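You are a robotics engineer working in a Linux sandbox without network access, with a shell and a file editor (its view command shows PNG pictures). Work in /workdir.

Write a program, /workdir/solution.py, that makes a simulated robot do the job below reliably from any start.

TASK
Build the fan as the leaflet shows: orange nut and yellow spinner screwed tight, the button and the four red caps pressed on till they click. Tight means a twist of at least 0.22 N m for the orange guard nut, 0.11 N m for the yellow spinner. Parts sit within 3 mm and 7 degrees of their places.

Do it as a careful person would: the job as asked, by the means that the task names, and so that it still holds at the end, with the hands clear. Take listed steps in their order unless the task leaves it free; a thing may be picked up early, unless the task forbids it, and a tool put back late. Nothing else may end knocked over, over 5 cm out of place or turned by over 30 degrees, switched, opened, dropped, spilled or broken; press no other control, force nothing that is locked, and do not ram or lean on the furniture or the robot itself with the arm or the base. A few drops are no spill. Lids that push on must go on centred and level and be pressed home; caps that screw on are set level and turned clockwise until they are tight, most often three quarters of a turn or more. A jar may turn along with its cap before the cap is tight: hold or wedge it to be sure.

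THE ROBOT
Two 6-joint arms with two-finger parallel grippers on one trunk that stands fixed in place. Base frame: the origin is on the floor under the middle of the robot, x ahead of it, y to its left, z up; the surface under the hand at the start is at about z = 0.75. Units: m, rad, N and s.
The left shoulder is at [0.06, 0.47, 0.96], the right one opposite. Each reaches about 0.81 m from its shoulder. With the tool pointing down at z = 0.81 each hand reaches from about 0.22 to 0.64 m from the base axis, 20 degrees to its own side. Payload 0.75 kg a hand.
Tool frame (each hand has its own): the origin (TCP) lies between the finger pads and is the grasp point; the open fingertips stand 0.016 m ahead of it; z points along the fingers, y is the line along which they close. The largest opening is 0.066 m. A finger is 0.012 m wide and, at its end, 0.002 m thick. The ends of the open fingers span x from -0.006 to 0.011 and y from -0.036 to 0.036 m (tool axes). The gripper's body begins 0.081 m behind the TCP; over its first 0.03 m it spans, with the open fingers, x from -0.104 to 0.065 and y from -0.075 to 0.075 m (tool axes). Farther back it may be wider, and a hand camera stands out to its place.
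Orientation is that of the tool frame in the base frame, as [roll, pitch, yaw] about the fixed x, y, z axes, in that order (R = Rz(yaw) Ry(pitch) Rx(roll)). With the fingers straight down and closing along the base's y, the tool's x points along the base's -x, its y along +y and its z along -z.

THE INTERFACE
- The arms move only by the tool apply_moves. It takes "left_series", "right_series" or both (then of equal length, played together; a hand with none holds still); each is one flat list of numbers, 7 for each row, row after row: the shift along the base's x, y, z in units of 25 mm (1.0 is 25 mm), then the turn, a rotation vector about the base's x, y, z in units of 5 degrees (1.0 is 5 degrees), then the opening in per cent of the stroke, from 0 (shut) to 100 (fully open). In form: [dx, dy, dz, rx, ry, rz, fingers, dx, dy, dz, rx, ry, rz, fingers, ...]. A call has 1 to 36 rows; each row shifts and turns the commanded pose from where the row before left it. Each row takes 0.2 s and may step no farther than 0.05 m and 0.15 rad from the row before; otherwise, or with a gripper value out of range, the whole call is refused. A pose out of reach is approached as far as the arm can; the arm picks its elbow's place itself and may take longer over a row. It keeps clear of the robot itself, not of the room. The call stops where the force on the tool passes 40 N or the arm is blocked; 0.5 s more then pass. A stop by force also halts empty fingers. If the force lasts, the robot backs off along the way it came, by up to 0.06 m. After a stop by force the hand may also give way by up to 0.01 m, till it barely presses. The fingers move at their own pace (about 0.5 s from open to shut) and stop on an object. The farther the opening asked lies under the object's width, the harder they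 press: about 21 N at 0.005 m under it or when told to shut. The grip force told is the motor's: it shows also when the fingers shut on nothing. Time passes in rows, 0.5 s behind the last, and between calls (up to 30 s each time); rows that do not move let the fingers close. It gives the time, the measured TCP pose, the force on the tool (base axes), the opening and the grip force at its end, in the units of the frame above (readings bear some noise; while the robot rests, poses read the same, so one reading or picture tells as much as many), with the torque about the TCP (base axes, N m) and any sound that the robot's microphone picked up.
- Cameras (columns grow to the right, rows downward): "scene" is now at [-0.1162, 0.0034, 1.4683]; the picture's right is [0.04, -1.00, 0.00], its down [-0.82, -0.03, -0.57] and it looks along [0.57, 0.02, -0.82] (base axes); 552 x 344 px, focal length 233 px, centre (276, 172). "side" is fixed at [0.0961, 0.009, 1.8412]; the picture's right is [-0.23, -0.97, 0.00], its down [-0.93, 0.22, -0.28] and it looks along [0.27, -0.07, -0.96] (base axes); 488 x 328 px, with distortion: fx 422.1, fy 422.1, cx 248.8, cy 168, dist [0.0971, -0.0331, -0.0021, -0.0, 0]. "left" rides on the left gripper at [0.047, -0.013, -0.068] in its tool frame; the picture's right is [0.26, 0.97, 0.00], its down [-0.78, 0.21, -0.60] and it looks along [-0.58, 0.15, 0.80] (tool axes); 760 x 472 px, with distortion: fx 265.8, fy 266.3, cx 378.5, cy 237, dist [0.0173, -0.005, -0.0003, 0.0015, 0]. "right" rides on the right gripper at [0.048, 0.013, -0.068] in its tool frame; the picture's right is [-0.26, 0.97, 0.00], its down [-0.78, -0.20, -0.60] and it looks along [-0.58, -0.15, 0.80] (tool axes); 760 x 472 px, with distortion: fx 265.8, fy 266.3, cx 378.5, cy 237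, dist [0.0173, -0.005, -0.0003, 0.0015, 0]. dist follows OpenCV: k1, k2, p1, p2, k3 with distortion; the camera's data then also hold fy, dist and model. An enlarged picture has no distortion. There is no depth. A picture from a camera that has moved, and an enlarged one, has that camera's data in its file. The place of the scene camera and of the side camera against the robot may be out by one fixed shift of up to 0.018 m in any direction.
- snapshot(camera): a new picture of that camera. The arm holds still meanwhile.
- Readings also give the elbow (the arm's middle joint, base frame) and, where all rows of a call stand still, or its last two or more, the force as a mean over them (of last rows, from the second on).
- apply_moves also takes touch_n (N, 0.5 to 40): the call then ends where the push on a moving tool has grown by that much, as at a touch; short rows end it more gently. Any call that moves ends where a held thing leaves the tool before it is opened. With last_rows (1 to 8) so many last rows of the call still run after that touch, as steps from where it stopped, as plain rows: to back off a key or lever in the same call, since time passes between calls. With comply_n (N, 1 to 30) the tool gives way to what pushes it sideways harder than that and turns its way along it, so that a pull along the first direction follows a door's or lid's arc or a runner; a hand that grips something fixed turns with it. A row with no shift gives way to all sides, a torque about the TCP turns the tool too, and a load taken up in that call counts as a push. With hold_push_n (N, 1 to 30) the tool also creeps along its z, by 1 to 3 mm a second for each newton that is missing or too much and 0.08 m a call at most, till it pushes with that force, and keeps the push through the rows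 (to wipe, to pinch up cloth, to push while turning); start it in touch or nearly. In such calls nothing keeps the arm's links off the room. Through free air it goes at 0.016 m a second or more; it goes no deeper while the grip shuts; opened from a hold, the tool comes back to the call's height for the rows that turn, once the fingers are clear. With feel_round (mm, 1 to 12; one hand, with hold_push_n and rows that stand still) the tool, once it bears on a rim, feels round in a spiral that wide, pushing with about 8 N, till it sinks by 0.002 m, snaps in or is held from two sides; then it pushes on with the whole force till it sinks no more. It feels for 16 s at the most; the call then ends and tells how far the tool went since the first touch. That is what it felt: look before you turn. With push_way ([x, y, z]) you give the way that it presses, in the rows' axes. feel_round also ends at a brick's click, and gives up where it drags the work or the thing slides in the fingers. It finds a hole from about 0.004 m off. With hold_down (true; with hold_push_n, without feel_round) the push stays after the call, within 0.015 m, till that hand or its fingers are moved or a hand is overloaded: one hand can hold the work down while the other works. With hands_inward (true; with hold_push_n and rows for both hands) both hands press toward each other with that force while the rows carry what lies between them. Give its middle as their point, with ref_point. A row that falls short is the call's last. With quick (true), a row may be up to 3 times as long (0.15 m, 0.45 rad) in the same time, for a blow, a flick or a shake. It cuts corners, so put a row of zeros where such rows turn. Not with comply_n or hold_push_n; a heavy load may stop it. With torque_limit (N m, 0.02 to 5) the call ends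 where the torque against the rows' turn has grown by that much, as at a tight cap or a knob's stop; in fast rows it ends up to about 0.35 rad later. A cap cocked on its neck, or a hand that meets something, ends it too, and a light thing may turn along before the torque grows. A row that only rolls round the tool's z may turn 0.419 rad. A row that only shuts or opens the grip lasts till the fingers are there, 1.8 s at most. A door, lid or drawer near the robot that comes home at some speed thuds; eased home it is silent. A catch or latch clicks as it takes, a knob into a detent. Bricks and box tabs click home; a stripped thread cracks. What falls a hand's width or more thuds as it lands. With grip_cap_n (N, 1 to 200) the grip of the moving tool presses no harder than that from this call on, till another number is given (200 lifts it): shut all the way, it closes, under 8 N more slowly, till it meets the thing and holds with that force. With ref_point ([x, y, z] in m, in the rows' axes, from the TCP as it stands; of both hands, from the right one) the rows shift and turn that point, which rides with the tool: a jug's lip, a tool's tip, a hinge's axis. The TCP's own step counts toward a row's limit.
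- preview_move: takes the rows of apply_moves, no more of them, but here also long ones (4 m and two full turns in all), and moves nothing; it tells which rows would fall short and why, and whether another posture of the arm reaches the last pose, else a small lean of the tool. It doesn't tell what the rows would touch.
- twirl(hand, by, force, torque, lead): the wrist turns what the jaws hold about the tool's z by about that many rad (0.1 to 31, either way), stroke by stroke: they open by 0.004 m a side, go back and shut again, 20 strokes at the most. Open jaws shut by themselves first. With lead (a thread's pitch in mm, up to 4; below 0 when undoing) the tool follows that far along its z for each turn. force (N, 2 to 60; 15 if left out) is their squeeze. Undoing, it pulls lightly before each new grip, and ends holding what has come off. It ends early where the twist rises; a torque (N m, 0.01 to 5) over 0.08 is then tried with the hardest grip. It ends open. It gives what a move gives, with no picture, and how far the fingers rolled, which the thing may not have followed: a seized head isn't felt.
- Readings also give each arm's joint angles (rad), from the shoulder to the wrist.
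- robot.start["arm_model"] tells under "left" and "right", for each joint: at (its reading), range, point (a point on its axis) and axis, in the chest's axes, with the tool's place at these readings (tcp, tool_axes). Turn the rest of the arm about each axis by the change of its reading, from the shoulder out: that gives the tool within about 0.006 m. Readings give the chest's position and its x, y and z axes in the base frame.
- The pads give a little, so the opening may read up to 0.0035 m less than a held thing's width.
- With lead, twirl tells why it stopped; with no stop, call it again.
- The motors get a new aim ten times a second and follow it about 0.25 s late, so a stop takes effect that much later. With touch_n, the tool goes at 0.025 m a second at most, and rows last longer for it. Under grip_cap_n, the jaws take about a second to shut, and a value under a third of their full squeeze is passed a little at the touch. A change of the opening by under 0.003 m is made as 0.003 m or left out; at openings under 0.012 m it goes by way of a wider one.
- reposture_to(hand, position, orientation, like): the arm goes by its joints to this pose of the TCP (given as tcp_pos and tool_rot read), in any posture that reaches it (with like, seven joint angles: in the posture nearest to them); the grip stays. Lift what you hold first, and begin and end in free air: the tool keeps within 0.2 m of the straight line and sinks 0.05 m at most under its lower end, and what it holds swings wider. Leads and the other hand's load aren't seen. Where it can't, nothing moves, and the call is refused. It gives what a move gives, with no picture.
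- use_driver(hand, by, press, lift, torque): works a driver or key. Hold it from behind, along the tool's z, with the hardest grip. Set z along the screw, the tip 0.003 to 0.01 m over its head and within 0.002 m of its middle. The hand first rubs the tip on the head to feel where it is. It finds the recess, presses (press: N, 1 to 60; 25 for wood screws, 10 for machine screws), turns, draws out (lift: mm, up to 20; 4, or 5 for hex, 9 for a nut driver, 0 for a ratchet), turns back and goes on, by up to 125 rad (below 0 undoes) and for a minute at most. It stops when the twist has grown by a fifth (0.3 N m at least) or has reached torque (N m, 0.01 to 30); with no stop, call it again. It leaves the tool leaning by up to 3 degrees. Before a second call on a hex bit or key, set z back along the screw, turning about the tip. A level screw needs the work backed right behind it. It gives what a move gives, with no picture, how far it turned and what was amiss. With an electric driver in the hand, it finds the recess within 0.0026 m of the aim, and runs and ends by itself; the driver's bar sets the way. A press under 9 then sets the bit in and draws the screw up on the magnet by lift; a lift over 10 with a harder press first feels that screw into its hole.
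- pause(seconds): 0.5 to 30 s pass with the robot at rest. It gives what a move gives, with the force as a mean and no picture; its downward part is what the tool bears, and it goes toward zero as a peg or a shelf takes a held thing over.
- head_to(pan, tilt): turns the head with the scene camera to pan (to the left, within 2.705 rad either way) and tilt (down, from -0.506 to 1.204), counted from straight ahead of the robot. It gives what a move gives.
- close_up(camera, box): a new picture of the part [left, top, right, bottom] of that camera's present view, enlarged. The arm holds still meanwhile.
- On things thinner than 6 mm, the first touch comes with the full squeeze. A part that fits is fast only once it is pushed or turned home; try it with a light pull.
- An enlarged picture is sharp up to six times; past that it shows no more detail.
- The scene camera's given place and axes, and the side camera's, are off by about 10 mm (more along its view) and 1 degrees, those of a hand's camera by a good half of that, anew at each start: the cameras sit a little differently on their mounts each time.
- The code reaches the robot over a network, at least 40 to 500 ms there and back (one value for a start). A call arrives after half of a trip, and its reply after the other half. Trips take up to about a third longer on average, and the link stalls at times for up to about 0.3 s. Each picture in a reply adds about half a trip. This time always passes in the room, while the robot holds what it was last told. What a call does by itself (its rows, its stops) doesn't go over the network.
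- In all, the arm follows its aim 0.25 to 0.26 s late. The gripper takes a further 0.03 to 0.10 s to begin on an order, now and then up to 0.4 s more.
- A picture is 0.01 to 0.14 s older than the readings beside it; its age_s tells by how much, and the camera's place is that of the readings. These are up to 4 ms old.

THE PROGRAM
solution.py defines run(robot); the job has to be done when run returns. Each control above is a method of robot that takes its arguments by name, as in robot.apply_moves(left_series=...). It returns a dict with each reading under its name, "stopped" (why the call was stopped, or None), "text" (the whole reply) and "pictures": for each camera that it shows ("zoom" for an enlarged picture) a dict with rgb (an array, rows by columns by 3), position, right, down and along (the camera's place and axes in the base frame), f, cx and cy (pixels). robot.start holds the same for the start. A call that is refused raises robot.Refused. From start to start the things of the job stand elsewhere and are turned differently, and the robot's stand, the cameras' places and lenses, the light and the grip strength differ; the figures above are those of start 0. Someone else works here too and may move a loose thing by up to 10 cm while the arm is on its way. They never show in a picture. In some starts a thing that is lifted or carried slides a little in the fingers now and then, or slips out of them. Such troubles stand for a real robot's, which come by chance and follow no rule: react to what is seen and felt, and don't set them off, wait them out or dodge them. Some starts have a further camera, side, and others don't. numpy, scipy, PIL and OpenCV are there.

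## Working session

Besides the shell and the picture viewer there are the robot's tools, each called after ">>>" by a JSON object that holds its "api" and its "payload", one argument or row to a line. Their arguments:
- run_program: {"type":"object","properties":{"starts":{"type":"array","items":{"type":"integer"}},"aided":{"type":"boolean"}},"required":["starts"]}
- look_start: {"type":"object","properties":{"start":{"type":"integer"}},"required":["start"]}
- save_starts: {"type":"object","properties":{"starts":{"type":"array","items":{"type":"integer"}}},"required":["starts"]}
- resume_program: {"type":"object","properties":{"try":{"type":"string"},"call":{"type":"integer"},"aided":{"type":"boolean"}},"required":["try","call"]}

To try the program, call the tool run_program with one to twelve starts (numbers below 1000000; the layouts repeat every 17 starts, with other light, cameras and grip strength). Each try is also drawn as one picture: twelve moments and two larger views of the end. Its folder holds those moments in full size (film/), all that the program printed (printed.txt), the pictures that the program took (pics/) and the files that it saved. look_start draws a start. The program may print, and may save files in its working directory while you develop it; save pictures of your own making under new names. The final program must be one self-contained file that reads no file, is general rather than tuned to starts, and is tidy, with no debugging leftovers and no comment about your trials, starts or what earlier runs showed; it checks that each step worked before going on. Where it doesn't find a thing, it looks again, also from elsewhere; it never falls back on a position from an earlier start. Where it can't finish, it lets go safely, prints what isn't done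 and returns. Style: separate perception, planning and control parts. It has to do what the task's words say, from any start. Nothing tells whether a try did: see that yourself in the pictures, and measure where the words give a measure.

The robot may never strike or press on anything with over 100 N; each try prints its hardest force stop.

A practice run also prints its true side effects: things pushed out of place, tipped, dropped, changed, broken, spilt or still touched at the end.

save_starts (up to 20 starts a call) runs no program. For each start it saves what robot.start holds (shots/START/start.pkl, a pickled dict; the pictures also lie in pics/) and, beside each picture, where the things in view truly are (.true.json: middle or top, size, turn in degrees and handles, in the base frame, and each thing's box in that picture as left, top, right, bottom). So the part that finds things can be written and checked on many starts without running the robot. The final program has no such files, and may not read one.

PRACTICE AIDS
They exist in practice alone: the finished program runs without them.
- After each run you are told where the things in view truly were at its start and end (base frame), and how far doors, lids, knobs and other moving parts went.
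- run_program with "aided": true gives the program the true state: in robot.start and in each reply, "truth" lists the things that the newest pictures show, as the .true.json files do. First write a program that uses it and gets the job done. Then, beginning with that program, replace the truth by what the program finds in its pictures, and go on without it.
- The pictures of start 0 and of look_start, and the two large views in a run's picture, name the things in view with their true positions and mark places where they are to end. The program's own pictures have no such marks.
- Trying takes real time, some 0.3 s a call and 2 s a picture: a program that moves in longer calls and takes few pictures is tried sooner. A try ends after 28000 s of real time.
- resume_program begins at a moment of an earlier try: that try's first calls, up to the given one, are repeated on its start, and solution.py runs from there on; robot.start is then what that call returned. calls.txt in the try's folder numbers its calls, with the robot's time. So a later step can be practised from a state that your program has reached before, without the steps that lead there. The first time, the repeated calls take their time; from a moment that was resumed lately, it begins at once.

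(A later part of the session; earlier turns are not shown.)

```bash
cd /workdir; cat src/f_search.py src/g_calibration.py src/h_room.py src/k_arm.py
```

```text
# ======================================================================================
# Perception: searching pictures for parts
# ======================================================================================

CELL = 2.5 * MM             # the grid on which pictures are laid out as seen from above


@dataclass
class Shot:
    """Views taken from one place, the finer ones last."""
    views: list
    camera: np.ndarray      # the camera's pose in the base frame
    fingers: list           # the (mesh, pose in the camera) bodies of the hand that carries it

    def colours(self, points):
        """The colours at a two-dimensional array of points, and whether each point is in sight."""
        points = apply(inverse(self.camera), points)
        rgb, seen = np.zeros(points.shape, np.float32), np.zeros(points.shape[:2], bool)
        for view in self.views:
            pixels = view.project(points)
            inside = view.inside(pixels) & (points[..., 2] > 0)
            rgb[inside], seen = view.colours(pixels)[inside], seen | inside
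        if self.fingers:
            rays = np.ones((*points[::3, ::3].shape[:2], 3))
            rays[..., :2] = points[::3, ::3, :2] / np.maximum(points[::3, ::3, 2:], 1e-4)
            hidden = np.isfinite(first_hits(rays.reshape(-1, 3), self.fingers)[0]).reshape(rays.shape[:2])
            seen &= np.kron(hidden, np.ones((3, 3)))[:seen.shape[0], :seen.shape[1]] == 0
        return rgb, seen

    def bodies(self, parts):
        """What may hide a thing: the fingers and these parts."""
        return self.fingers + [(part.kind.mesh, inverse(self.camera) @ part.place) for part in parts]


def level_grid(centre, half, cell=CELL):
    """A level grid of points around a centre; rows run along y and columns along x."""
    x, y = (cell * np.arange(-int(h / cell), int(h / cell) + 1) for h in half)
    return np.stack([*np.meshgrid(x, y), np.zeros((len(y), len(x)))], -1) + centre


def balanced(wanted, unwanted, strictness=1):
    return (wanted / wanted.sum() - strictness * unwanted / unwanted.sum()).astype(np.float32)


@functools.cache
def stencil_of(kind):
    """A part from above as (height, weights) layers: positive on its paint and negative around it."""
    mesh, middle = kind.mesh, int(kind.radius / CELL) + 6
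    top = np.full((2 * middle + 1,) * 2, -1.0, np.float32)
    fine = cv2.resize(top, None, fx=5, fy=5)
    for face in np.argsort(mesh.centres[:, 2]):
        if mesh.normals[face, 2] > 0.3:
            corners = (mesh.points[mesh.faces[face], :2] / CELL + middle) * 5 + 2
            height = mesh.centres[face, 2] if mesh.paints[face] == kind.paint else -1.0
            cv2.fillPoly(fine, [np.round(corners).astype(np.int32)], height)
    top = fine[2::5, 2::5]
    near, far = (cv2.dilate(top, cv2.getStructuringElement(cv2.MORPH_ELLIPSE, (size, size))) for size in (5, 11))
    weights = balanced(top >= 0, (near < 0) & (far >= 0), 2 if kind.paint == DARK else 1)
    heights = np.where(top >= 0, top, far)
    layers = np.where(weights != 0, np.floor(heights / (30 * MM)), -1)
    return [(float(np.median(heights[layers == k])), weights * (layers == k)) for k in np.unique(layers) if k >= 0]


def best_places(shot, stencil, paint, yaws, centre, half, cell=CELL):
    """Where a stencil matches a shot best, as (score, pose) pairs with the best first."""
    border = len(stencil[0][1]) // 2
    grid = level_grid(centre, np.add(half, (border + 0.5) * cell), cell)
    maps = []
    for height, _ in stencil:
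        rgb, seen = shot.colours(grid + height * UP)
        maps.append((likeness(rgb, paint) * seen).astype(np.float32))
    scores = []
    for yaw in yaws:
        turn = cv2.getRotationMatrix2D((border, border), -yaw / DEG, 1)
        scores.append(sum(cv2.matchTemplate(picture, cv2.warpAffine(weights, turn, weights.shape), cv2.TM_CCORR)
                          for picture, (_, weights) in zip(maps, stencil)))
    best, which = np.max(scores, 0), np.argmax(scores, 0)
    rows, columns = np.nonzero((best == cv2.dilate(best, np.ones((7, 7)))) & (best > 0.1))
    found = [(float(best[r, c]), pose(grid[r + border, c + border], rot_z(yaws[which[r, c]])))
             for r, c in zip(rows, columns)]
    return sorted(found, key=lambda pair: -pair[0])


def search(shot, kind, centre, half, yaws=None):
    """The places in a level rectangle where an upright part seems to stand."""
    if yaws is None:
        yaws = np.arange(0, kind.period, 8 * MM / kind.radius) if kind.period else [0.0]
    return best_places(shot, stencil_of(kind), kind.paint, yaws, centre, half)


def find_board(shot):
    """The board's pose: a rectangle with no bare wood in it and bare wood all round it."""
    cell, band = 5 * MM, 30 * MM
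    outside = (np.abs(level_grid(np.zeros(3), [BOARD_HALF[1] + 3 * band] * 2, cell)[..., :2]) - BOARD_HALF).max(-1)
    weights = balanced((outside > 0) & (outside < band), (outside <= 0) & (outside > -band))
    found = best_places(shot, [(0.0, weights)], WOOD, np.arange(-16, 16.5) * DEG, WORK_PLACE, (0.2, 0.3), cell)
    return found[0][1] if found and found[0][0] > 0.3 else None


def mat_colours(shot, centre, half):
    """The colours that a shot shows in a part of the board."""
    rgb, seen = shot.colours(level_grid(centre, half, 2 * CELL))
    return rgb[seen]


def measure(shot, kind, guess, others=(), shift=3 * MM, tilt=0.3 * DEG, turn=3 * DEG, reach=4 * MM):
    """Fits a part that stands near a guess. The result is in the base frame."""
    start = inverse(shot.camera) @ guess
    cover = spread(shift, tilt, turn if kind.period else 1e-4, start[:3, 2])
    return fit_shape(shot.views, kind.mesh, start, cover, shot.bodies(others), reach).moved(shot.camera)

# ======================================================================================
# Perception: where the cameras and the joints truly stand
# ======================================================================================

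JOINT_DOUBT = np.array([1.0, 1.0, 1.0, 2.0, 2.0, 2.0]) * DEG
HAND_MOUNT_DOUBT = np.repeat([6 * MM, 0.6 * DEG], 3)
SCENE_MOUNT_DOUBT = np.repeat([20 * MM, 1.2 * DEG], 3)


class Lens:
    """A camera's true place, on a hand's tool or else in the room, and the errors of that arm's readings."""

    def __init__(self, told, chain=None):
        self.told, self.chain = told, chain
        self.errors = np.zeros(12)      # the step from the told mount to the true one; true less read joint angles
        self.doubt = np.r_[HAND_MOUNT_DOUBT if chain else SCENE_MOUNT_DOUBT, JOINT_DOUBT]
        self.gains = np.ones(3)

    @property
    def mount(self):
        return nudged(self.told, self.errors[:6])

    def angles(self, view):
        return self.chain.solve(view.told @ inverse(self.told)) + self.errors[6:]

    def carrier(self, view):
        """The true pose of what carried the camera when it took a view."""
        return self.chain.forward(self.angles(view)) if self.chain else np.eye(4)

    def shot(self, views, opening=None):
        fingers = [(finger_mesh(opening), inverse(self.mount))] if self.chain else []
        return Shot(views, self.carrier(views[0]) @ self.mount, fingers)

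    def slopes(self, view, point):
        """How the errors shift and turn a thing that is seen at a point."""
        carrier, slope = self.carrier(view), np.zeros((6, 12))
        axes = carrier[:3, :3]
        slope[:3, :3] = slope[3:, 3:6] = axes
        slope[:3, 3:6] = np.cross(axes.T, point - (carrier @ self.mount)[:3, 3]).T
        if self.chain:
            slope[:, 6:] = self.chain.jacobian(self.angles(view), apply(inverse(carrier), point))
        return slope


@dataclass
class Sighting:
    """A fit in a camera's frame: of a part at rest, or of the hand's own fingers if part is None."""
    lens: Lens
    view: View
    fit: Fit
    part: object = None


def sighting_terms(sighting):
    """How far a sighting puts its thing from where it is thought to be; the slope and covariance of that."""
    lens, view = sighting.lens, sighting.view
    carrier = lens.carrier(view)
    seen = sighting.fit.moved(carrier @ lens.mount)
    slope, distance = lens.slopes(view, seen.place[:3, 3]), length(sighting.fit.place[:3, 3])
    if sighting.part is None:
        slope[:, 6:] = 0
        return difference(seen.place, carrier), slope, seen.cover + spread(0.1 * MM, 1 * DEG)
    cover = seen.cover + spread(0.15 * MM + distance / 1000, 0.2 * DEG)
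    ray = seen.place[:3, 3] - (carrier @ lens.mount)[:3, 3]
    cover[:3, :3] += np.outer(ray, ray) / 400 ** 2
    return difference(seen.place, sighting.part.place), slope, cover


def calibrate(lenses, sightings):
    """Finds the errors of all lenses and the poses of the sighted parts, which stand on the board as a rule."""
    parts = list(dict.fromkeys(s.part for s in sightings if s.part))
    first = dict(zip(lenses + parts, np.cumsum([0] + [12] * len(lenses) + [6] * len(parts))))
    size = 12 * len(lenses) + 6 * len(parts)
    for tolerance in (1e3, 30, 10, 4, 2, 2, 2):
        normal, right = np.eye(size) * 1e-3, np.zeros(size)

        def add(miss, cover, slopes, robust=True):
            slope = np.zeros((len(miss), size))
            for thing, block in slopes.items():
                slope[:, first[thing]:first[thing] + block.shape[1]] = block
            weight = np.linalg.inv(cover)
            if robust:
                weight /= 1 + miss @ weight @ miss / len(miss) / tolerance ** 2
            normal[:] += slope.T @ weight @ slope
            right[:] -= slope.T @ weight @ miss

        for lens in lenses:
            add(lens.errors, np.diag(lens.doubt ** 2), {lens: np.eye(12)}, robust=False)
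        for part in parts:
            lean = rotvec(rot_between(UP, part.place[:3, 2]))[:2]
            add(np.r_[part.place[2, 3] - BOARD_TOP, lean], np.diag([0.7 * MM, 0.15 * DEG, 0.15 * DEG]) ** 2,
                {part: np.eye(6)[2:5]})
        for sighting in sightings:
            miss, slope, cover = sighting_terms(sighting)
            add(miss, cover, {sighting.lens: slope, **({sighting.part: -np.eye(6)} if sighting.part else {})})
        step = np.linalg.solve(normal, right)
        for lens in lenses:
            lens.errors += step[first[lens]:][:12]
        for part in parts:
            part.place = nudged(part.place, step[first[part]:][:6])
# ======================================================================================
# Planning: room for the hand
# ======================================================================================

TIP = 16 * MM               # how far the fingertips stand ahead of the tool's origin
FOREARM_RADIUS = 45 * MM
AMPLE = 30 * MM             # more room than this is of no further use


def hand_boxes(opening):
    """The low and high corners of boxes around the hand, in the tool frame with y folded to its size."""
    y = opening / MM / 2
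    return MM * np.array([[(-4, y, 6), (10, y + 6, 16)],
                          [(-9, y, -6), (13, y + 12, 6)],
                          [(-16, y, -24), (17, y + 20, -6)],
                          [(-21, y, -38), (24, y + 46, -24)],
                          [(-24, 0, -81), (26, max(75, y + 52), -38)],
                          [(26, 0, -90), (72, 36, -52)],
                          [(-104, 0, -200), (65, 75, -81)]]).transpose(1, 0, 2)


def room(chain, tool, opening, cloud):
    """The least distance from the hand and the forearm to a cloud of points."""
    elbow, wrist = chain.joints(chain.solve(tool))
    high = cloud[cloud[:, 2] > min(elbow[2], wrist[2]) - FOREARM_RADIUS - AMPLE] - elbow
    bone = wrist - elbow
    aside = high - np.outer(np.clip(high @ bone / (bone @ bone), 0, 1), bone)
    least = np.linalg.norm(aside, axis=1).min(initial=np.inf) - FOREARM_RADIUS
    points = apply(inverse(tool), cloud)
    points[:, 1] = np.abs(points[:, 1])
    lows, highs = hand_boxes(opening)
    points = points[((points > lows.min(0) - AMPLE) & (points < highs.max(0) + AMPLE)).all(1), None]
    outside = np.maximum(np.maximum(lows - points, points - highs), 0)
    return min(AMPLE, least, np.sqrt((outside ** 2).sum(-1).min(initial=np.inf)))

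# ======================================================================================
# Control: the arms
# ======================================================================================

FULL_OPENING = 66 * MM
SLACK = np.array([5, 11, 5, 3.5, 3, 5]) * 1e-3      # how far friction lets each joint trail its aim
SAG = np.array([0, -11, -13, 0, 0, 0]) * 1e-3        # how far each joint's aim lies from it under the arm's weight
READING_NOISE = np.repeat([0.07 * MM, 1.2e-3], 3)
JOINT_NOISE = 0.5e-3
ROW_UNITS = np.repeat([25 * MM, 5 * DEG], 3)
MOST_ROWS = 36


class Setback(Exception):
    """A step did not go as planned; the caller may look again and retry."""


class Arm:
    """Moves one hand. Poses given to it and by it are true ones: the readings with their errors taken out."""

    def __init__(self, link, side):
        self.link, self.side = link, side
        self.chain = Chain(link.readings, side)
        self.offsets = np.zeros(6)          # true less read joint angles
        self.lead = np.zeros(6)             # by how much each joint's aim is thought to be ahead of it
        self.fingers = self.opening
        self.aim, self.aim_known = self.chain.forward(self.read_angles() + SAG), False

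    def reading(self, name):
        return self.link.readings[f"{self.side}_{name}"]

    def read_angles(self):
        """The joint readings, made finer by the tool's readings."""
        coarse = self.chain.signs * np.array(self.reading("joint angles"))[Chain.MOVING]
        tool = pose(self.reading("tcp_pos"), Rotation.from_euler("xyz", self.reading("tool_rot")).as_matrix())
        slope = self.chain.jacobian(coarse) / READING_NOISE[:, None]
        miss = difference(tool, self.chain.forward(coarse)) / READING_NOISE
        return coarse + np.linalg.solve(slope.T @ slope + np.eye(6) / JOINT_NOISE ** 2, slope.T @ miss)

    @property
    def angles(self):
        return self.read_angles() + self.offsets

    @property
    def tool(self):
        return self.chain.forward(self.angles)

    @property
    def opening(self):
        return self.reading("opening")

    def send(self, steps, **options):
        """Plays steps of the aimed pose, one to a row, and gives the reply."""
        percent = float(np.clip(100 * self.fingers / FULL_OPENING, 0, 100))
        series = [float(x) for step in steps for x in (*(step / ROW_UNITS), percent)]
        reply = self.link.call("apply_moves", **{self.side + "_series": series}, **options)
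        for step in steps:
            self.aim = nudged(self.aim, step)
        if reply["stopped"] or "out of reach" in reply["text"] or "hold_push_n" in options:
            self.aim, self.aim_known = self.chain.forward(self.read_angles() + SAG), False
            self.lead = np.zeros(6)
        return reply

    def learn_aim(self):
        """Sets the aimed pose outright, so that it is known exactly. The hand has to be in free air."""
        if not self.aim_known:
            self.link.call("reposture_to", hand=self.side, position=self.aim[:3, 3].tolist(),
                           orientation=Rotation.from_matrix(self.aim[:3, :3]).as_euler("xyz").tolist(),
                           like=list(self.reading("joint angles")))
            self.aim_known = True

    def follow(self, path, **options):
        """Runs through joint angles, one set to a row, leading each joint by its friction."""
        for first in range(0, len(path), MOST_ROWS):
            previous, lead = self.angles, self.lead
            aims = [self.chain.solve(self.aim)]
            ahead = aims[0] - previous - lead
            for angles in path[first:first + MOST_ROWS]:
                lead = np.clip(lead + 4 * (angles - previous), -SLACK, SLACK)
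                aims.append(angles + lead + ahead)
                previous = angles
            poses = [self.chain.forward(aim) for aim in aims]
            self.lead = lead
            reply = self.send([difference(b, a) for a, b in zip(poses, poses[1:])], **options)
            if reply["stopped"] or "out of reach" in reply["text"]:
                if "touch_n" in options:
                    return reply
                raise Setback(f"the {self.side} arm stopped: {reply['stopped'] or 'out of reach'}")
        return reply

    def roll(self, angle, **options):
        """Turns the last joint alone."""
        count = int(np.ceil(abs(angle) / 0.4))
        return self.send([np.r_[0, 0, 0, self.aim[:3, 2] * angle / count]] * count, **options)

    def rows_for(self, start, end, speed):
        """How many rows a move between joint angles needs at a speed, 1 being the briskest."""
        step = difference(self.chain.forward(end), self.chain.forward(start))
        turn = np.abs(end - start)
        return int(np.ceil(max(length(step[:3]) / 0.03, turn[:3].max() / 0.06, turn[3:].max() / 0.1,
                               length(step[3:]) / 0.11, 1e-3) / speed))

    def line(self, start, target, speed):
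        """Joint angles along a straight line from joint angles to a pose."""
        tool = self.chain.forward(start)
        step, count = difference(target, tool), self.rows_for(start, self.chain.solve(target), speed)
        return [self.chain.solve(nudged(tool, step * k / count)) for k in range(1, count + 1)]

    def arc(self, start, target, speed):
        """Joint angles that change evenly from joint angles to those of a pose."""
        end = self.chain.solve(target)
        count = self.rows_for(start, end, speed) + 1
        while True:
            shares = np.interp(np.arange(count + 1), [0, 1, max(count - 1, 1), count], [0, 0.5, count - 1.5, count - 1])
            path = start + np.outer(shares / shares[-1], end - start)
            poses = [self.chain.forward(q) for q in path]
            if all(length(difference(a, b)[3:]) < 0.125 for a, b in zip(poses, poses[1:])):
                return list(path[1:])
            count += 2

    def move(self, target, speed=0.5, **options):
        return self.follow(self.line(self.angles, target, speed), **options)

    def nudge(self, step, **options):
        """Shifts the aimed pose by a small step, whatever the hand has reached."""
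        before = self.angles
        asked = self.chain.solve(nudged(self.tool, step)) - before
        count = int(np.ceil(max(length(step[:3]) / 0.01, length(step[3:]) / 0.05, 1e-3)))
        reply = self.send([step / count] * count, **options)
        self.lead = np.clip(self.lead + asked - (self.angles - before), -SLACK, SLACK)
        return reply

    def settle(self, target, sideways=0.6 * MM, upright=2 * MM, turn=0.5 * DEG, point=np.zeros(3), tries=10):
        """Creeps to a pose until a point that rides with the tool is where it should be."""
        for _ in range(tries):
            tool = self.tool
            miss, twist = apply(target, point) - apply(tool, point), difference(target, tool)[3:]
            if length(miss[:2]) < sideways and abs(miss[2]) < upright and length(twist) < turn:
                return True
            twist = 0.7 * twist * (length(twist) > 0.7 * turn)
            self.nudge(np.r_[miss * [0.9, 0.9, 0.7] - np.cross(twist, tool[:3, :3] @ point), twist])
        return False

    def creep(self, target, point=np.zeros(3), way=-UP, steered=np.inf, press=9 * MM):
        """Steps along a way to a pose, keeping a point that rides with the tool on its line.

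        It steers for the given distance only, and ends early where the hand has fallen behind its aim
        by press. Gives the distance that is left.
        """
        behind, first = 0.0, apply(self.tool, point)
        while True:
            tool = self.tool
            here = apply(tool, point)
            miss, twist = apply(target, point) - here, difference(target, tool)[3:]
            left = miss @ way
            if left < 0.8 * MM or behind > press:
                return left
            forward = np.clip(0.7 * left, 1.2 * MM, 4 * MM)
            step = np.r_[forward * way, 0, 0, 0]
            if (here - first) @ way < steered:
                twist = 0.5 * twist * (np.abs(twist) > np.array([0.5, 0.5, 0.15]) * DEG)
                step += np.r_[0.6 * (miss - left * way) - np.cross(twist, here - tool[:3, 3]), twist]
            self.nudge(step)
            behind = max(0.0, behind + forward - (apply(self.tool, point) - here) @ way)

    def relax(self):
        """Takes the lead off the joints, so that the hand rests where it is."""
        eased = self.chain.forward(self.chain.solve(self.aim) - self.lead)
        self.lead = np.zeros(6)
        self.send([difference(eased, self.aim)])

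    def set_fingers(self, opening, **options):
        self.fingers = opening
        return self.send([np.zeros(6)] * 2, **options)


class Link:
    """Passes calls to the robot and keeps its newest readings."""

    def __init__(self, robot):
        self.robot, self.readings = robot, robot.start

    def call(self, name, **arguments):
        reply = getattr(self.robot, name)(**arguments)
        if "left_tcp_pos" in reply:
            self.readings = reply
        return reply
```

```bash
cd /workdir; cat dev/h0.py; for f in p1 p2 p3 p4 p9 p10 p12; do echo "#### $f"; cat dev/$f.py; done
```

```text
import pickle,re
np.set_printoptions(precision=1, suppress=True, linewidth=200)
CAL={'left':(np.array([0.69,0.06,-0.11,-1.6,0.33,-1.18])*DEG,np.r_[np.array([-7.7,6.4,0.85])*MM,np.array([0.35,-0.44,0.2])*DEG]),
     'right':(np.array([0.11,0.42,-0.59,-0.44,0.93,0.70])*DEG,np.r_[np.array([0.5,-1.2,1.4])*MM,np.array([-0.06,-0.07,0.05])*DEG])}
GAINS=@GAINS@
class DLink(Link):
    def __init__(s,robot): super().__init__(robot); s.log=[]
    def call(s,name,**k):
        r=super().call(name,**k); s.log.append((name,k,r)); return r
    def save(s): pickle.dump((s.robot.start,s.log),open('log.pkl','wb'))
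def extra(r):
    return ' / '.join(l for l in r['text'].split('\n') if not re.match(r'(time_s|left_|right_|chest|head|(left|right) joints)',l))
def rep(tag,a,r=None):
    T=a.tool; print(tag,len(a.link.log),T[:3,3]*1000,'o%.0f g%.0f'%(a.opening*1000,a.reading('finger_force')),a.reading('ft_force'),a.reading('torque'),extra(r) if r else '')
def setup(robot):
    link=DLink(robot); arms=[]; print(list(robot.start)[:60] if 'arm_model' not in robot.start else 'model there')
    if 'left_tcp_pos' not in robot.start: link.call('pause',seconds=.5)
    link.readings={**link.readings,**@ST@}
    for h in ('left','right'):
        a=Arm(link,h); a.offsets=CAL[h][0]; a.M0=NOM[h]; a.mount=nudged(a.M0,CAL[h][1]); arms.append(a)
    return link,*arms
NOM={k:np.array(v) for k,v in @NOM@.items()}
def box_for(P,size):
    u=378.5+265.8*P[0]/P[2]; w=237+265.8*P[1]/P[2]; h=min(max(265.8*size/P[2]/2,40),235); W=h*760/472
    u=np.clip(u,W,760-W); w=np.clip(w,h,472-h)
    return [int(u-W),int(w-h),int(u+W),int(w+h)]
def shoot(a,P=None,size=None):
    if P is None: return View(a.link.call('snapshot',camera=a.side)['pictures'][a.side],np.array(GAINS[a.side]))
    return View(a.link.call('close_up',camera=a.side,box=box_for(apply(inverse(a.tool@a.mount),P),size))['pictures']['zoom'],np.array(GAINS[a.side]))
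def locate(a,views,kind,W,shift=3*MM,tilt=.02,turn=.05,others=(),reach=4*MM,tag=''):
    C=a.tool@a.mount; g=inverse(C)@W
    oth=[(finger_mesh(a.opening),inverse(a.mount))]+[(k.mesh,inverse(C)@w) for k,w in others]
    f=fit_shape(views,kind.mesh,g,spread(shift,tilt,turn if kind.period else 1e-4,g[:3,2]),oth,reach); W2=C@f.place; H=inverse(a.tool)@W2
    print('  ',tag,kind.name,'%.2f/%d'%(f.share,f.count),W2[:3,3]*1000,'ax',W2[:2,2]/DEG,'yaw %.1f'%(heading(W2[:3,0])/DEG),'hand',H[:3,3]*1000,H[:2,2]/DEG)
    return W2
def tips(P,R): return pose(np.array(P)-R@np.array([3.6,0,16])*MM,R)
def go(a,T,speed=1): a.follow(a.arc(a.angles,T,speed))
def up(T,h): return shifted(T,UP*h)
def descend(a,T,h,step=4*MM,point=np.zeros(3)):
    for k in np.arange(h-step,-1e-6,-step) if h>0 else []:
        G=up(T,k); a.nudge(np.r_[apply(G,point)-apply(a.tool,point),0,0,0])
def pick(a,kind,W,R,z,width,size=.06):
    G=tips(W[:3,3]+UP*z,R); a.fingers=min(.066,width+.03)
    go(a,up(G,.07)); a.move(up(G,.04)); W=locate(a,[shoot(a,W[:3,3]+UP*kind.height/2,size)],kind,W)
    G=tips(W[:3,3]+UP*z,R); a.move(up(G,.008)); a.settle(G,upright=1*MM); rep('at',a); a.set_fingers(0); rep('shut',a); H=inverse(a.tool)@W
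    a.move(up(G,.05)); W=locate(a,[shoot(a,(a.tool@H)[:3,3]+UP*kind.height/2,size)],kind,a.tool@H,tilt=.1); return inverse(a.tool)@W
def put(a,kind,H,W,width):
    G=W@inverse(H); go(a,up(G,.06)); a.move(up(G,.008)); a.settle(G,upright=1*MM,sideways=2*MM,turn=.02); rep('put',a); a.set_fingers(min(.066,width+.02)); a.move(up(G,.06))

def held(a,views,kind,H,slack=1.0,others=()):
    g=inverse(a.mount)@H; Rm=a.mount[:3,:3].T; C=a.tool@a.mount
    sd=np.r_[np.array([2,.4,2])*MM*slack,np.array([1,4,2 if kind.period else .01])*DEG*slack]
    if kind in (REAR,): sd=np.r_[np.array([5,2,8])*MM,np.array([6,6,3])*DEG]
    B=np.kron(np.eye(2),Rm); cov=B@np.diag(sd**2)@B.T
    f=fit_shape(views,kind.mesh,g,cov,[(finger_mesh(a.opening),inverse(a.mount))]+[(k.mesh,inverse(C)@w) for k,w in others],(3 if kind is not REAR else 10)*MM*slack); H=a.mount@f.place
    print('   held',kind.name,'%.2f/%d'%(f.share,f.count),H[:3,3]*1000,H[:2,2]/DEG); return H
def seat(S,H,yaw,period=0):
    G=S@inverse(H); d=wrap(yaw-heading(np.cross(G[:3,1],UP)))
    if period: d=round(d/period)*period
    return S@pose(rotation=rot_z(d))@inverse(H)
def pick(a,kind,W,R,z,width,size=.06,gap=.016):
    G=tips(W[:3,3]+UP*z,R); a.fingers=min(.066,width+gap)
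    go(a,up(G,.07)); a.move(up(G,.04)); W=locate(a,[shoot(a,W[:3,3]+UP*kind.height/2,size)],kind,W,tilt=.003)
    G=tips(W[:3,3]+UP*z,R); a.move(up(G,.02)); a.settle(up(G,.016),turn=.015,upright=3*MM); descend(a,G,.016); rep('at',a); a.set_fingers(0); rep('shut',a); H=inverse(a.tool)@W; H[1,3]=0
    a.move(up(G,.05)); return held(a,[shoot(a,(a.tool@H)[:3,3]+UP*kind.height/2,size)],kind,H)
def put(a,kind,H,W,width,yaw):
    G=seat(W,H,yaw); go(a,up(G,.06)); a.move(up(G,.008)); descend(a,G,.008); rep('put',a); a.set_fingers(min(.066,width+.02)); a.move(up(G,.06))
def miss(a,pt,S): return (apply(a.tool,pt)-S[:3,3])*1000

def side(link,box=(130,110,330,260)): link.call('close_up',camera='side',box=list(box))
def yaw_from(a,P): return heading(np.array(P)-a.chain.shoulder)
def along(T,d): return T@pose([0,0,d])
def land(a,pt,P,tol=.5*MM,tries=6,lift=.02):
    v=np.r_[UP*lift,0,0,0]; gain=1
    for k in range(tries):
        e=P-apply(a.tool,pt)
        if k and length(e[:2])<tol and abs(e[2])<3*MM: break
        c=np.r_[e*gain,0,0,0]; a.send([v/2,v/2+c,0*v,-v*.4,-v*.35,-v*.25]); gain=.7
    print('landed',k,(apply(a.tool,pt)-P)*1000)
def sink(a,pt,P,depth,step=3*MM,lag=8*MM):
    z=apply(a.tool,pt)[2]; out=[]
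    while True:
        e=P-apply(a.tool,pt); a.send([np.r_[e[:2]*.5,-step,0,0,0]]); z-=step; now=apply(a.tool,pt); out.append(((now-P)*1000).round(1).tolist())
        if now[2]-z>lag or now[2]<P[2]-depth: break
    print('sink',out)
def tru(link,cam,*names):
    r=link.call('close_up',camera=cam,box=[130,110,330,260] if cam=='side' else [180,110,580,360]); tr=r['truth']; tr=tr['things'] if isinstance(tr,dict) else tr
    return ' | '.join(f"{t['name']} {np.round(np.array(t['centre'])*1000,1)} {t.get('yaw')}" for t in tr if any(n in t['name'] for n in names))
def roll(a,pt,by,lead=0,row=.14,**k):
    T=a.tool; P=apply(T,pt); n=int(np.ceil(abs(by)/row)); path=[]; q=a.angles
    for i in range(1,n+1):
        t=by*i/n; Rr=rot_z(-t)@T[:3,:3]; q2=a.chain.solve(pose(P-UP*lead*t/2/np.pi-Rr@pt,Rr)); q2[5]=q[5]+wrap(q2[5]-q[5]); q=q2; path.append(q)
    return a.follow(path,**k)
def spin(a,by,row=.4,**k):
    n=int(np.ceil(abs(by)/row)); return a.send([np.r_[0,0,0,a.axis*by/n]]*n,**k)
def tz(a): return float(np.dot(a.reading('torque'),a.tool[:3,2]))
def pick(a,kind,W,R,z,width,size=.06,gap=.02,x=3.6,others=()):
    gr=lambda W:pose(W[:3,3]+UP*z-R@np.array([x,0,16])*MM,R)
    a.learn_aim(); G=gr(W); a.fingers=min(.066,width+gap)
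    go(a,along(G,-.16)); a.move(along(G,-.035)); W=locate(a,[shoot(a,W[:3,3]+UP*kind.height/2,size)],kind,W,tilt=.003,shift=5*MM,reach=6*MM,others=others)
    G=gr(W); a.creep(G,way=R[:,2]); print('at',difference(a.tool,G)[:3]*1e3); a.set_fingers(0,grip_cap_n=200); H=inverse(a.tool)@W; H[1,3]=0
    a.move(along(G,-.05)); return held(a,[shoot(a,(a.tool@H)[:3,3]+UP*kind.height/2,size)],kind,H)
def insert(a,pt,G,S,hover,depth):
    """G: tool pose with the part's underside at the tip S"""
    for k in range(4):
        a.creep(up(G,hover),pt); e=miss(a,pt,S); print('hover',e)
        if length(e[:2])<.6: break
        a.move(up(G,hover+.02)); a.move(up(G,hover+.011))
    left=a.creep(up(G,-depth-.004),pt,steered=hover); print('in',miss(a,pt,S),a.reading('ft_force')); return left
def put(a,H,W,width,yaw):
    G=seat(W,H,yaw); go(a,up(G,.05)); a.move(up(G,.012)); a.creep(up(G,-.001),H[:3,3]); a.set_fingers(min(.066,width+.02)); a.move(along(G,-.06))
#### p1
def run(robot):
    link,L,R=setup(robot)
    try:
        go(L,pose([0.3,0.33,1.05],DOWN)); go(R,pose([0.33,-0.1,0.98],facing(1.0)))
        H=pick(R,CAP,pose([.313,.028,.757]),facing(1.0),5*MM,.016)
        put(R,CAP,H,pose([.33,-.33,.757]),.016,.5)
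        H=pick(R,BUTTON,pose([.328,-.014,.757]),facing(0.3),5*MM,.022)
        F=pose([.486,.0105,.757],rot_z(np.pi)); S=pose(apply(F,PEG))
        G=seat(S,H,1.4); go(R,up(G,.05)); R.move(up(G,.02)); R.settle(up(G,.016),turn=.015)
        v=[shoot(R),shoot(R,S[:3,3]+UP*.018,.06)]
        H=held(R,v[1:],BUTTON,H,.5); B=R.tool@H
        F=locate(R,v,FOOT,F,others=[(BUTTON,B)],tilt=.005); S=pose(apply(F,PEG)); G=seat(S,H,1.4); pt=H[:3,3]
        R.settle(up(G,.016),point=pt,turn=.015); rep('hover',R); print('miss',miss(R,pt,S))
        for k in (14,12,10,8,6,4):
            R.nudge(np.r_[S[:3,3]+UP*k*MM-apply(R.tool,pt),0,0,0]); print('miss',miss(R,pt,S),R.reading('ft_force'))
        for f in (5,10,15,22):
            r=R.send([np.zeros(6)]*8,hold_push_n=f); rep('push%d'%f,R,r); print('miss',miss(R,pt,S))
        held(R,[shoot(R,S[:3,3]+UP*.01,.06)],BUTTON,H)
        R.lead*=0; R.set_fingers(.05); R.move(up(G,.05)); v=[shoot(R),shoot(R,S[:3,3]+UP*.01,.06)]; B=locate(R,v[1:],BUTTON,S,tilt=.003); F=locate(R,v,FOOT,F,others=[(BUTTON,B)],tilt=.005); print((inverse(F)@B)[:3,3]*1000)
    finally: link.save()
#### p2
def run(robot):
    link,L,R=setup(robot)
    try:
        F=pose([.4848,.0093,.756],rot_z(np.pi)); oth=lambda F:[(BUTTON,F@pose([.1,0,.022]))]
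        R.fingers=.05; R.move(shifted(R.tool,[-.04,-.06,.07]))
        P=apply(F,[0,0,.103]); Rr=facing(yaw_from(R,P),30*DEG); G=pose(P-Rr@np.array([3.6,0,6])*MM,Rr)
        go(R,up(along(G,-.06),.03)); R.move(along(G,-.04))
        F=locate(R,[shoot(R)],FOOT,F,others=oth(F),tilt=.005)
        P=apply(F,[0,0,.106]); G=pose(P-Rr@np.array([3.6,0,6])*MM,Rr)
        R.move(along(G,-.008)); R.settle(G,upright=1*MM,turn=.02); rep('at',R); side(link)
        F=locate(R,[shoot(R)],FOOT,F,others=oth(F),tilt=.005)
        R.set_fingers(0); rep('shut',R); H=inverse(R.tool)@F
        r=link.call('pause',seconds=1); rep('pause',R,r)
        for k in range(3):
            r=R.move(up(R.tool,.01)); rep('lift',R,r); F=locate(R,[shoot(R)],FOOT,R.tool@H,others=oth(F),tilt=.1,reach=10*MM); H=inverse(R.tool)@F
        r=link.call('pause',seconds=1); rep('pause',R,r); side(link)
        F2=pose([.40,-.035,.757],rot_z(np.pi+.1)); G=F2@inverse(H)
        r=R.move(up(G,.02)); rep('moved',R,r); F=locate(R,[shoot(R)],FOOT,R.tool@H,others=oth(F),tilt=.1,reach=10*MM); H=inverse(R.tool)@F;  G=F2@inverse(H)
        R.move(up(G,.008)); descend(R,G,.008); rep('down',R); R.set_fingers(.05); R.move(along(G,-.06)); locate(R,[shoot(R)],FOOT,F2,others=oth(F2),tilt=.005); side(link)
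    finally: link.save()
#### p3
def run(robot):
    link,L,R=setup(robot)
    try:
        F=pose([.4854,.0093,.756],rot_z(np.pi)); oth=lambda F:[(BUTTON,F@pose([.1,0,.022]))]
        R.fingers=0; H=inverse(R.tool)@F; T0=R.tool
        for k in range(7):
            r=R.send([np.r_[0,0,.0075,0,0,0]]*2+[np.zeros(6)]*3); rep('lift',R,r)
            if r['stopped'] or R.tool[2,3]>T0[2,3]+.01: break
        F=locate(R,[shoot(R)],FOOT,R.tool@H,others=oth(F),tilt=.1,reach=10*MM); side(link)
    finally: link.save()
#### p4
def run(robot):
    link,L,R=setup(robot)
    try:
        F=pose([.410,-.030,.756],rot_z(-176*DEG)); oth=lambda F:[(BUTTON,F@pose([.1,0,.022]))]
        R.set_fingers(.05); R.move(along(R.tool,-.08)); go(R,pose([.3,-.25,.98],facing(1.0,.4)))
        W=pose([.5,.31,.757]); grasp=lambda W:W@tips([0,.0855,.031],facing(0))
        L.fingers=.03; G=grasp(W); go(L,up(G,.08)); L.move(up(G,.04)); W=locate(L,[shoot(L)],REAR,W,tilt=.005,reach=6*MM); G=grasp(W)
        L.move(up(G,.02)); L.settle(up(G,.016),turn=.015,upright=3*MM); descend(L,G,.016); rep('at',L); L.set_fingers(0); rep('shut',L); H=inverse(L.tool)@W
        L.move(up(G,.05)); H=held(L,[shoot(L)],REAR,H); rep('lifted',L)
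        L.move(up(G,.2))
        S=F@pose([0,0,.095]); G=seat(S,H,0,np.pi/2); go(L,up(G,.085),.7); L.settle(up(G,.075),point=H[:3,3],turn=.01); 
        for h in (.075,.03):
            v=[shoot(L),shoot(L,S[:3,3]+UP*h*.7,.1)]; H=held(L,v,REAR,H); B=L.tool@H
            F=locate(L,v,FOOT,F,others=[(REAR,B)]+oth(F),tilt=.005); S=F@pose([0,0,.095]); G=seat(S,H,0,np.pi/2); pt=H[:3,3]
            print('miss',miss(L,pt,S)); 
            v=[shoot(R),shoot(R,S[:3,3]+UP*h*.7,.1)]; B2=locate(R,v,REAR,B,tilt=.02,others=[(FOOT,F)]); F2=locate(R,v,FOOT,F,others=[(REAR,B2)]+oth(F),tilt=.005); print('R miss',(B2[:3,3]-apply(F2,[0,0,.095]))*1000)
            if h>.05: L.move(up(G,.04)); L.settle(up(G,.03),point=pt,turn=.01)
        L.settle(up(G,.026),point=pt,turn=.01,upright=3*MM)
        for k in (22,18,14,11,8,5,2,0,-3):
            L.nudge(np.r_[S[:3,3]+UP*k*MM-apply(L.tool,pt),0,0,0]); print('miss',miss(L,pt,S),L.reading('ft_force'))
        v=[shoot(L),shoot(L,S[:3,3],.1)]; H=held(L,v,REAR,H); print('miss',miss(L,H[:3,3],S))
        L.set_fingers(.025); L.move(up(L.tool,.04))
        v=[shoot(R),shoot(R,S[:3,3],.1)]; B2=locate(R,v,REAR,S,tilt=.02,others=[(FOOT,F)]); F2=locate(R,v,FOOT,F,others=[(REAR,B2)]+oth(F),tilt=.005); print('R miss',difference(B2,F2@pose([0,0,.095]))*[1e3,1e3,1e3,57,57,57])
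        shoot(L); shoot(L,S[:3,3],.06)
    finally: link.save()
#### p9
def run(robot):
    link,L,R=setup(robot)
    try:
        F=pose([.411,-.031,.757],rot_z(-175.7*DEG)); B=pose([.4103,-.0314,.8501],rot_z(-175.5*DEG)); S=B@pose([0,0,.0175]); H=pose(np.array([1.8,-.1,18.2])*MM,DOWN); pt=H[:3,3]; R.fingers=0
        land(R,pt,S[:3,3]+UP*.012)
        v=[shoot(R),shoot(R,S[:3,3],.08)]; H=held(R,v[1:],NUT,H,.5); N=R.tool@H
        B=locate(R,v,REAR,B,others=[(NUT,N),(FOOT,F)],tilt=.005); S=B@pose([0,0,.0175]); pt=H[:3,3]
        land(R,pt,S[:3,3]+UP*.008,.4*MM)
        sink(R,pt,S[:3,3],.02); rep('sunk',R)
        H=held(R,[shoot(R,S[:3,3],.08)],NUT,H); shoot(L,S[:3,3],.08)
    finally: link.save()
#### p10
def run(robot):
    link,L,R=setup(robot)
    try:
        F=pose([.411,-.031,.757],rot_z(-175.7*DEG)); B=pose([.4103,-.0314,.8501],rot_z(-175.5*DEG)); S=B@pose([0,0,.0175]); H=pose(np.array([1.8,0,18.2])*MM); pt=H[:3,3]; R.fingers=0
        R.send([np.r_[0,0,8*MM,0,0,0]]); R.set_fingers(.066); R.move(up(R.tool,.01)); R.learn_aim(); R.roll(-2.6-R.angles[5])
        N=S@pose([0,0,-.009]); G=None
        for stroke in range(9):
            if G is None or length(difference(G,R.tool)[:2])>2*MM or abs(G[2,3]-R.tool[2,3])>2.5*MM:
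                N=locate(R,[shoot(R,N[:3,3],.08)],NUT,N,tilt=.003)
                G=pose([*N[:2,3],B[2,3]+.0031+.0065+.016],rot_between(R.tool[:3,2],-UP)@R.tool[:3,:3]); R.move(up(G,.035)); R.move(up(G,.012)); R.creep(G); R.relax()
            R.set_fingers(0,grip_cap_n=6); print('grip',R.tool[:3,3]*1e3,R.tool[:2,2]/DEG); out=[]
            for k in range(4):
                R.roll(1.3); out.append(round(tz(R),2))
                if out[-1]<-.2: break
            print('roll',len(link.log),R.tool[:3,3]*1e3,R.tool[:2,2]/DEG,out,tru(link,'right','nut','foot'))
            if out[-1]<-.2: return
            R.set_fingers(.066); R.roll(-5.2)
    finally: link.save()
#### p12
def run(robot):
    link,L,R=setup(robot); R.fingers=0
    try:
        q0=R.angles[5]
        for s in (-1,-1,-1,-1,1,1,1,1,1):
            out=[]
            for j in range(6):
                r=R.roll(.03*s); out.append((round(tz(R),2),round((R.angles[5]-q0)*1e3),*(['heard'] if 'heard' in r['text'] else [])))
            print(out,tru(link,'right','spinner'))
    finally: link.save()
```

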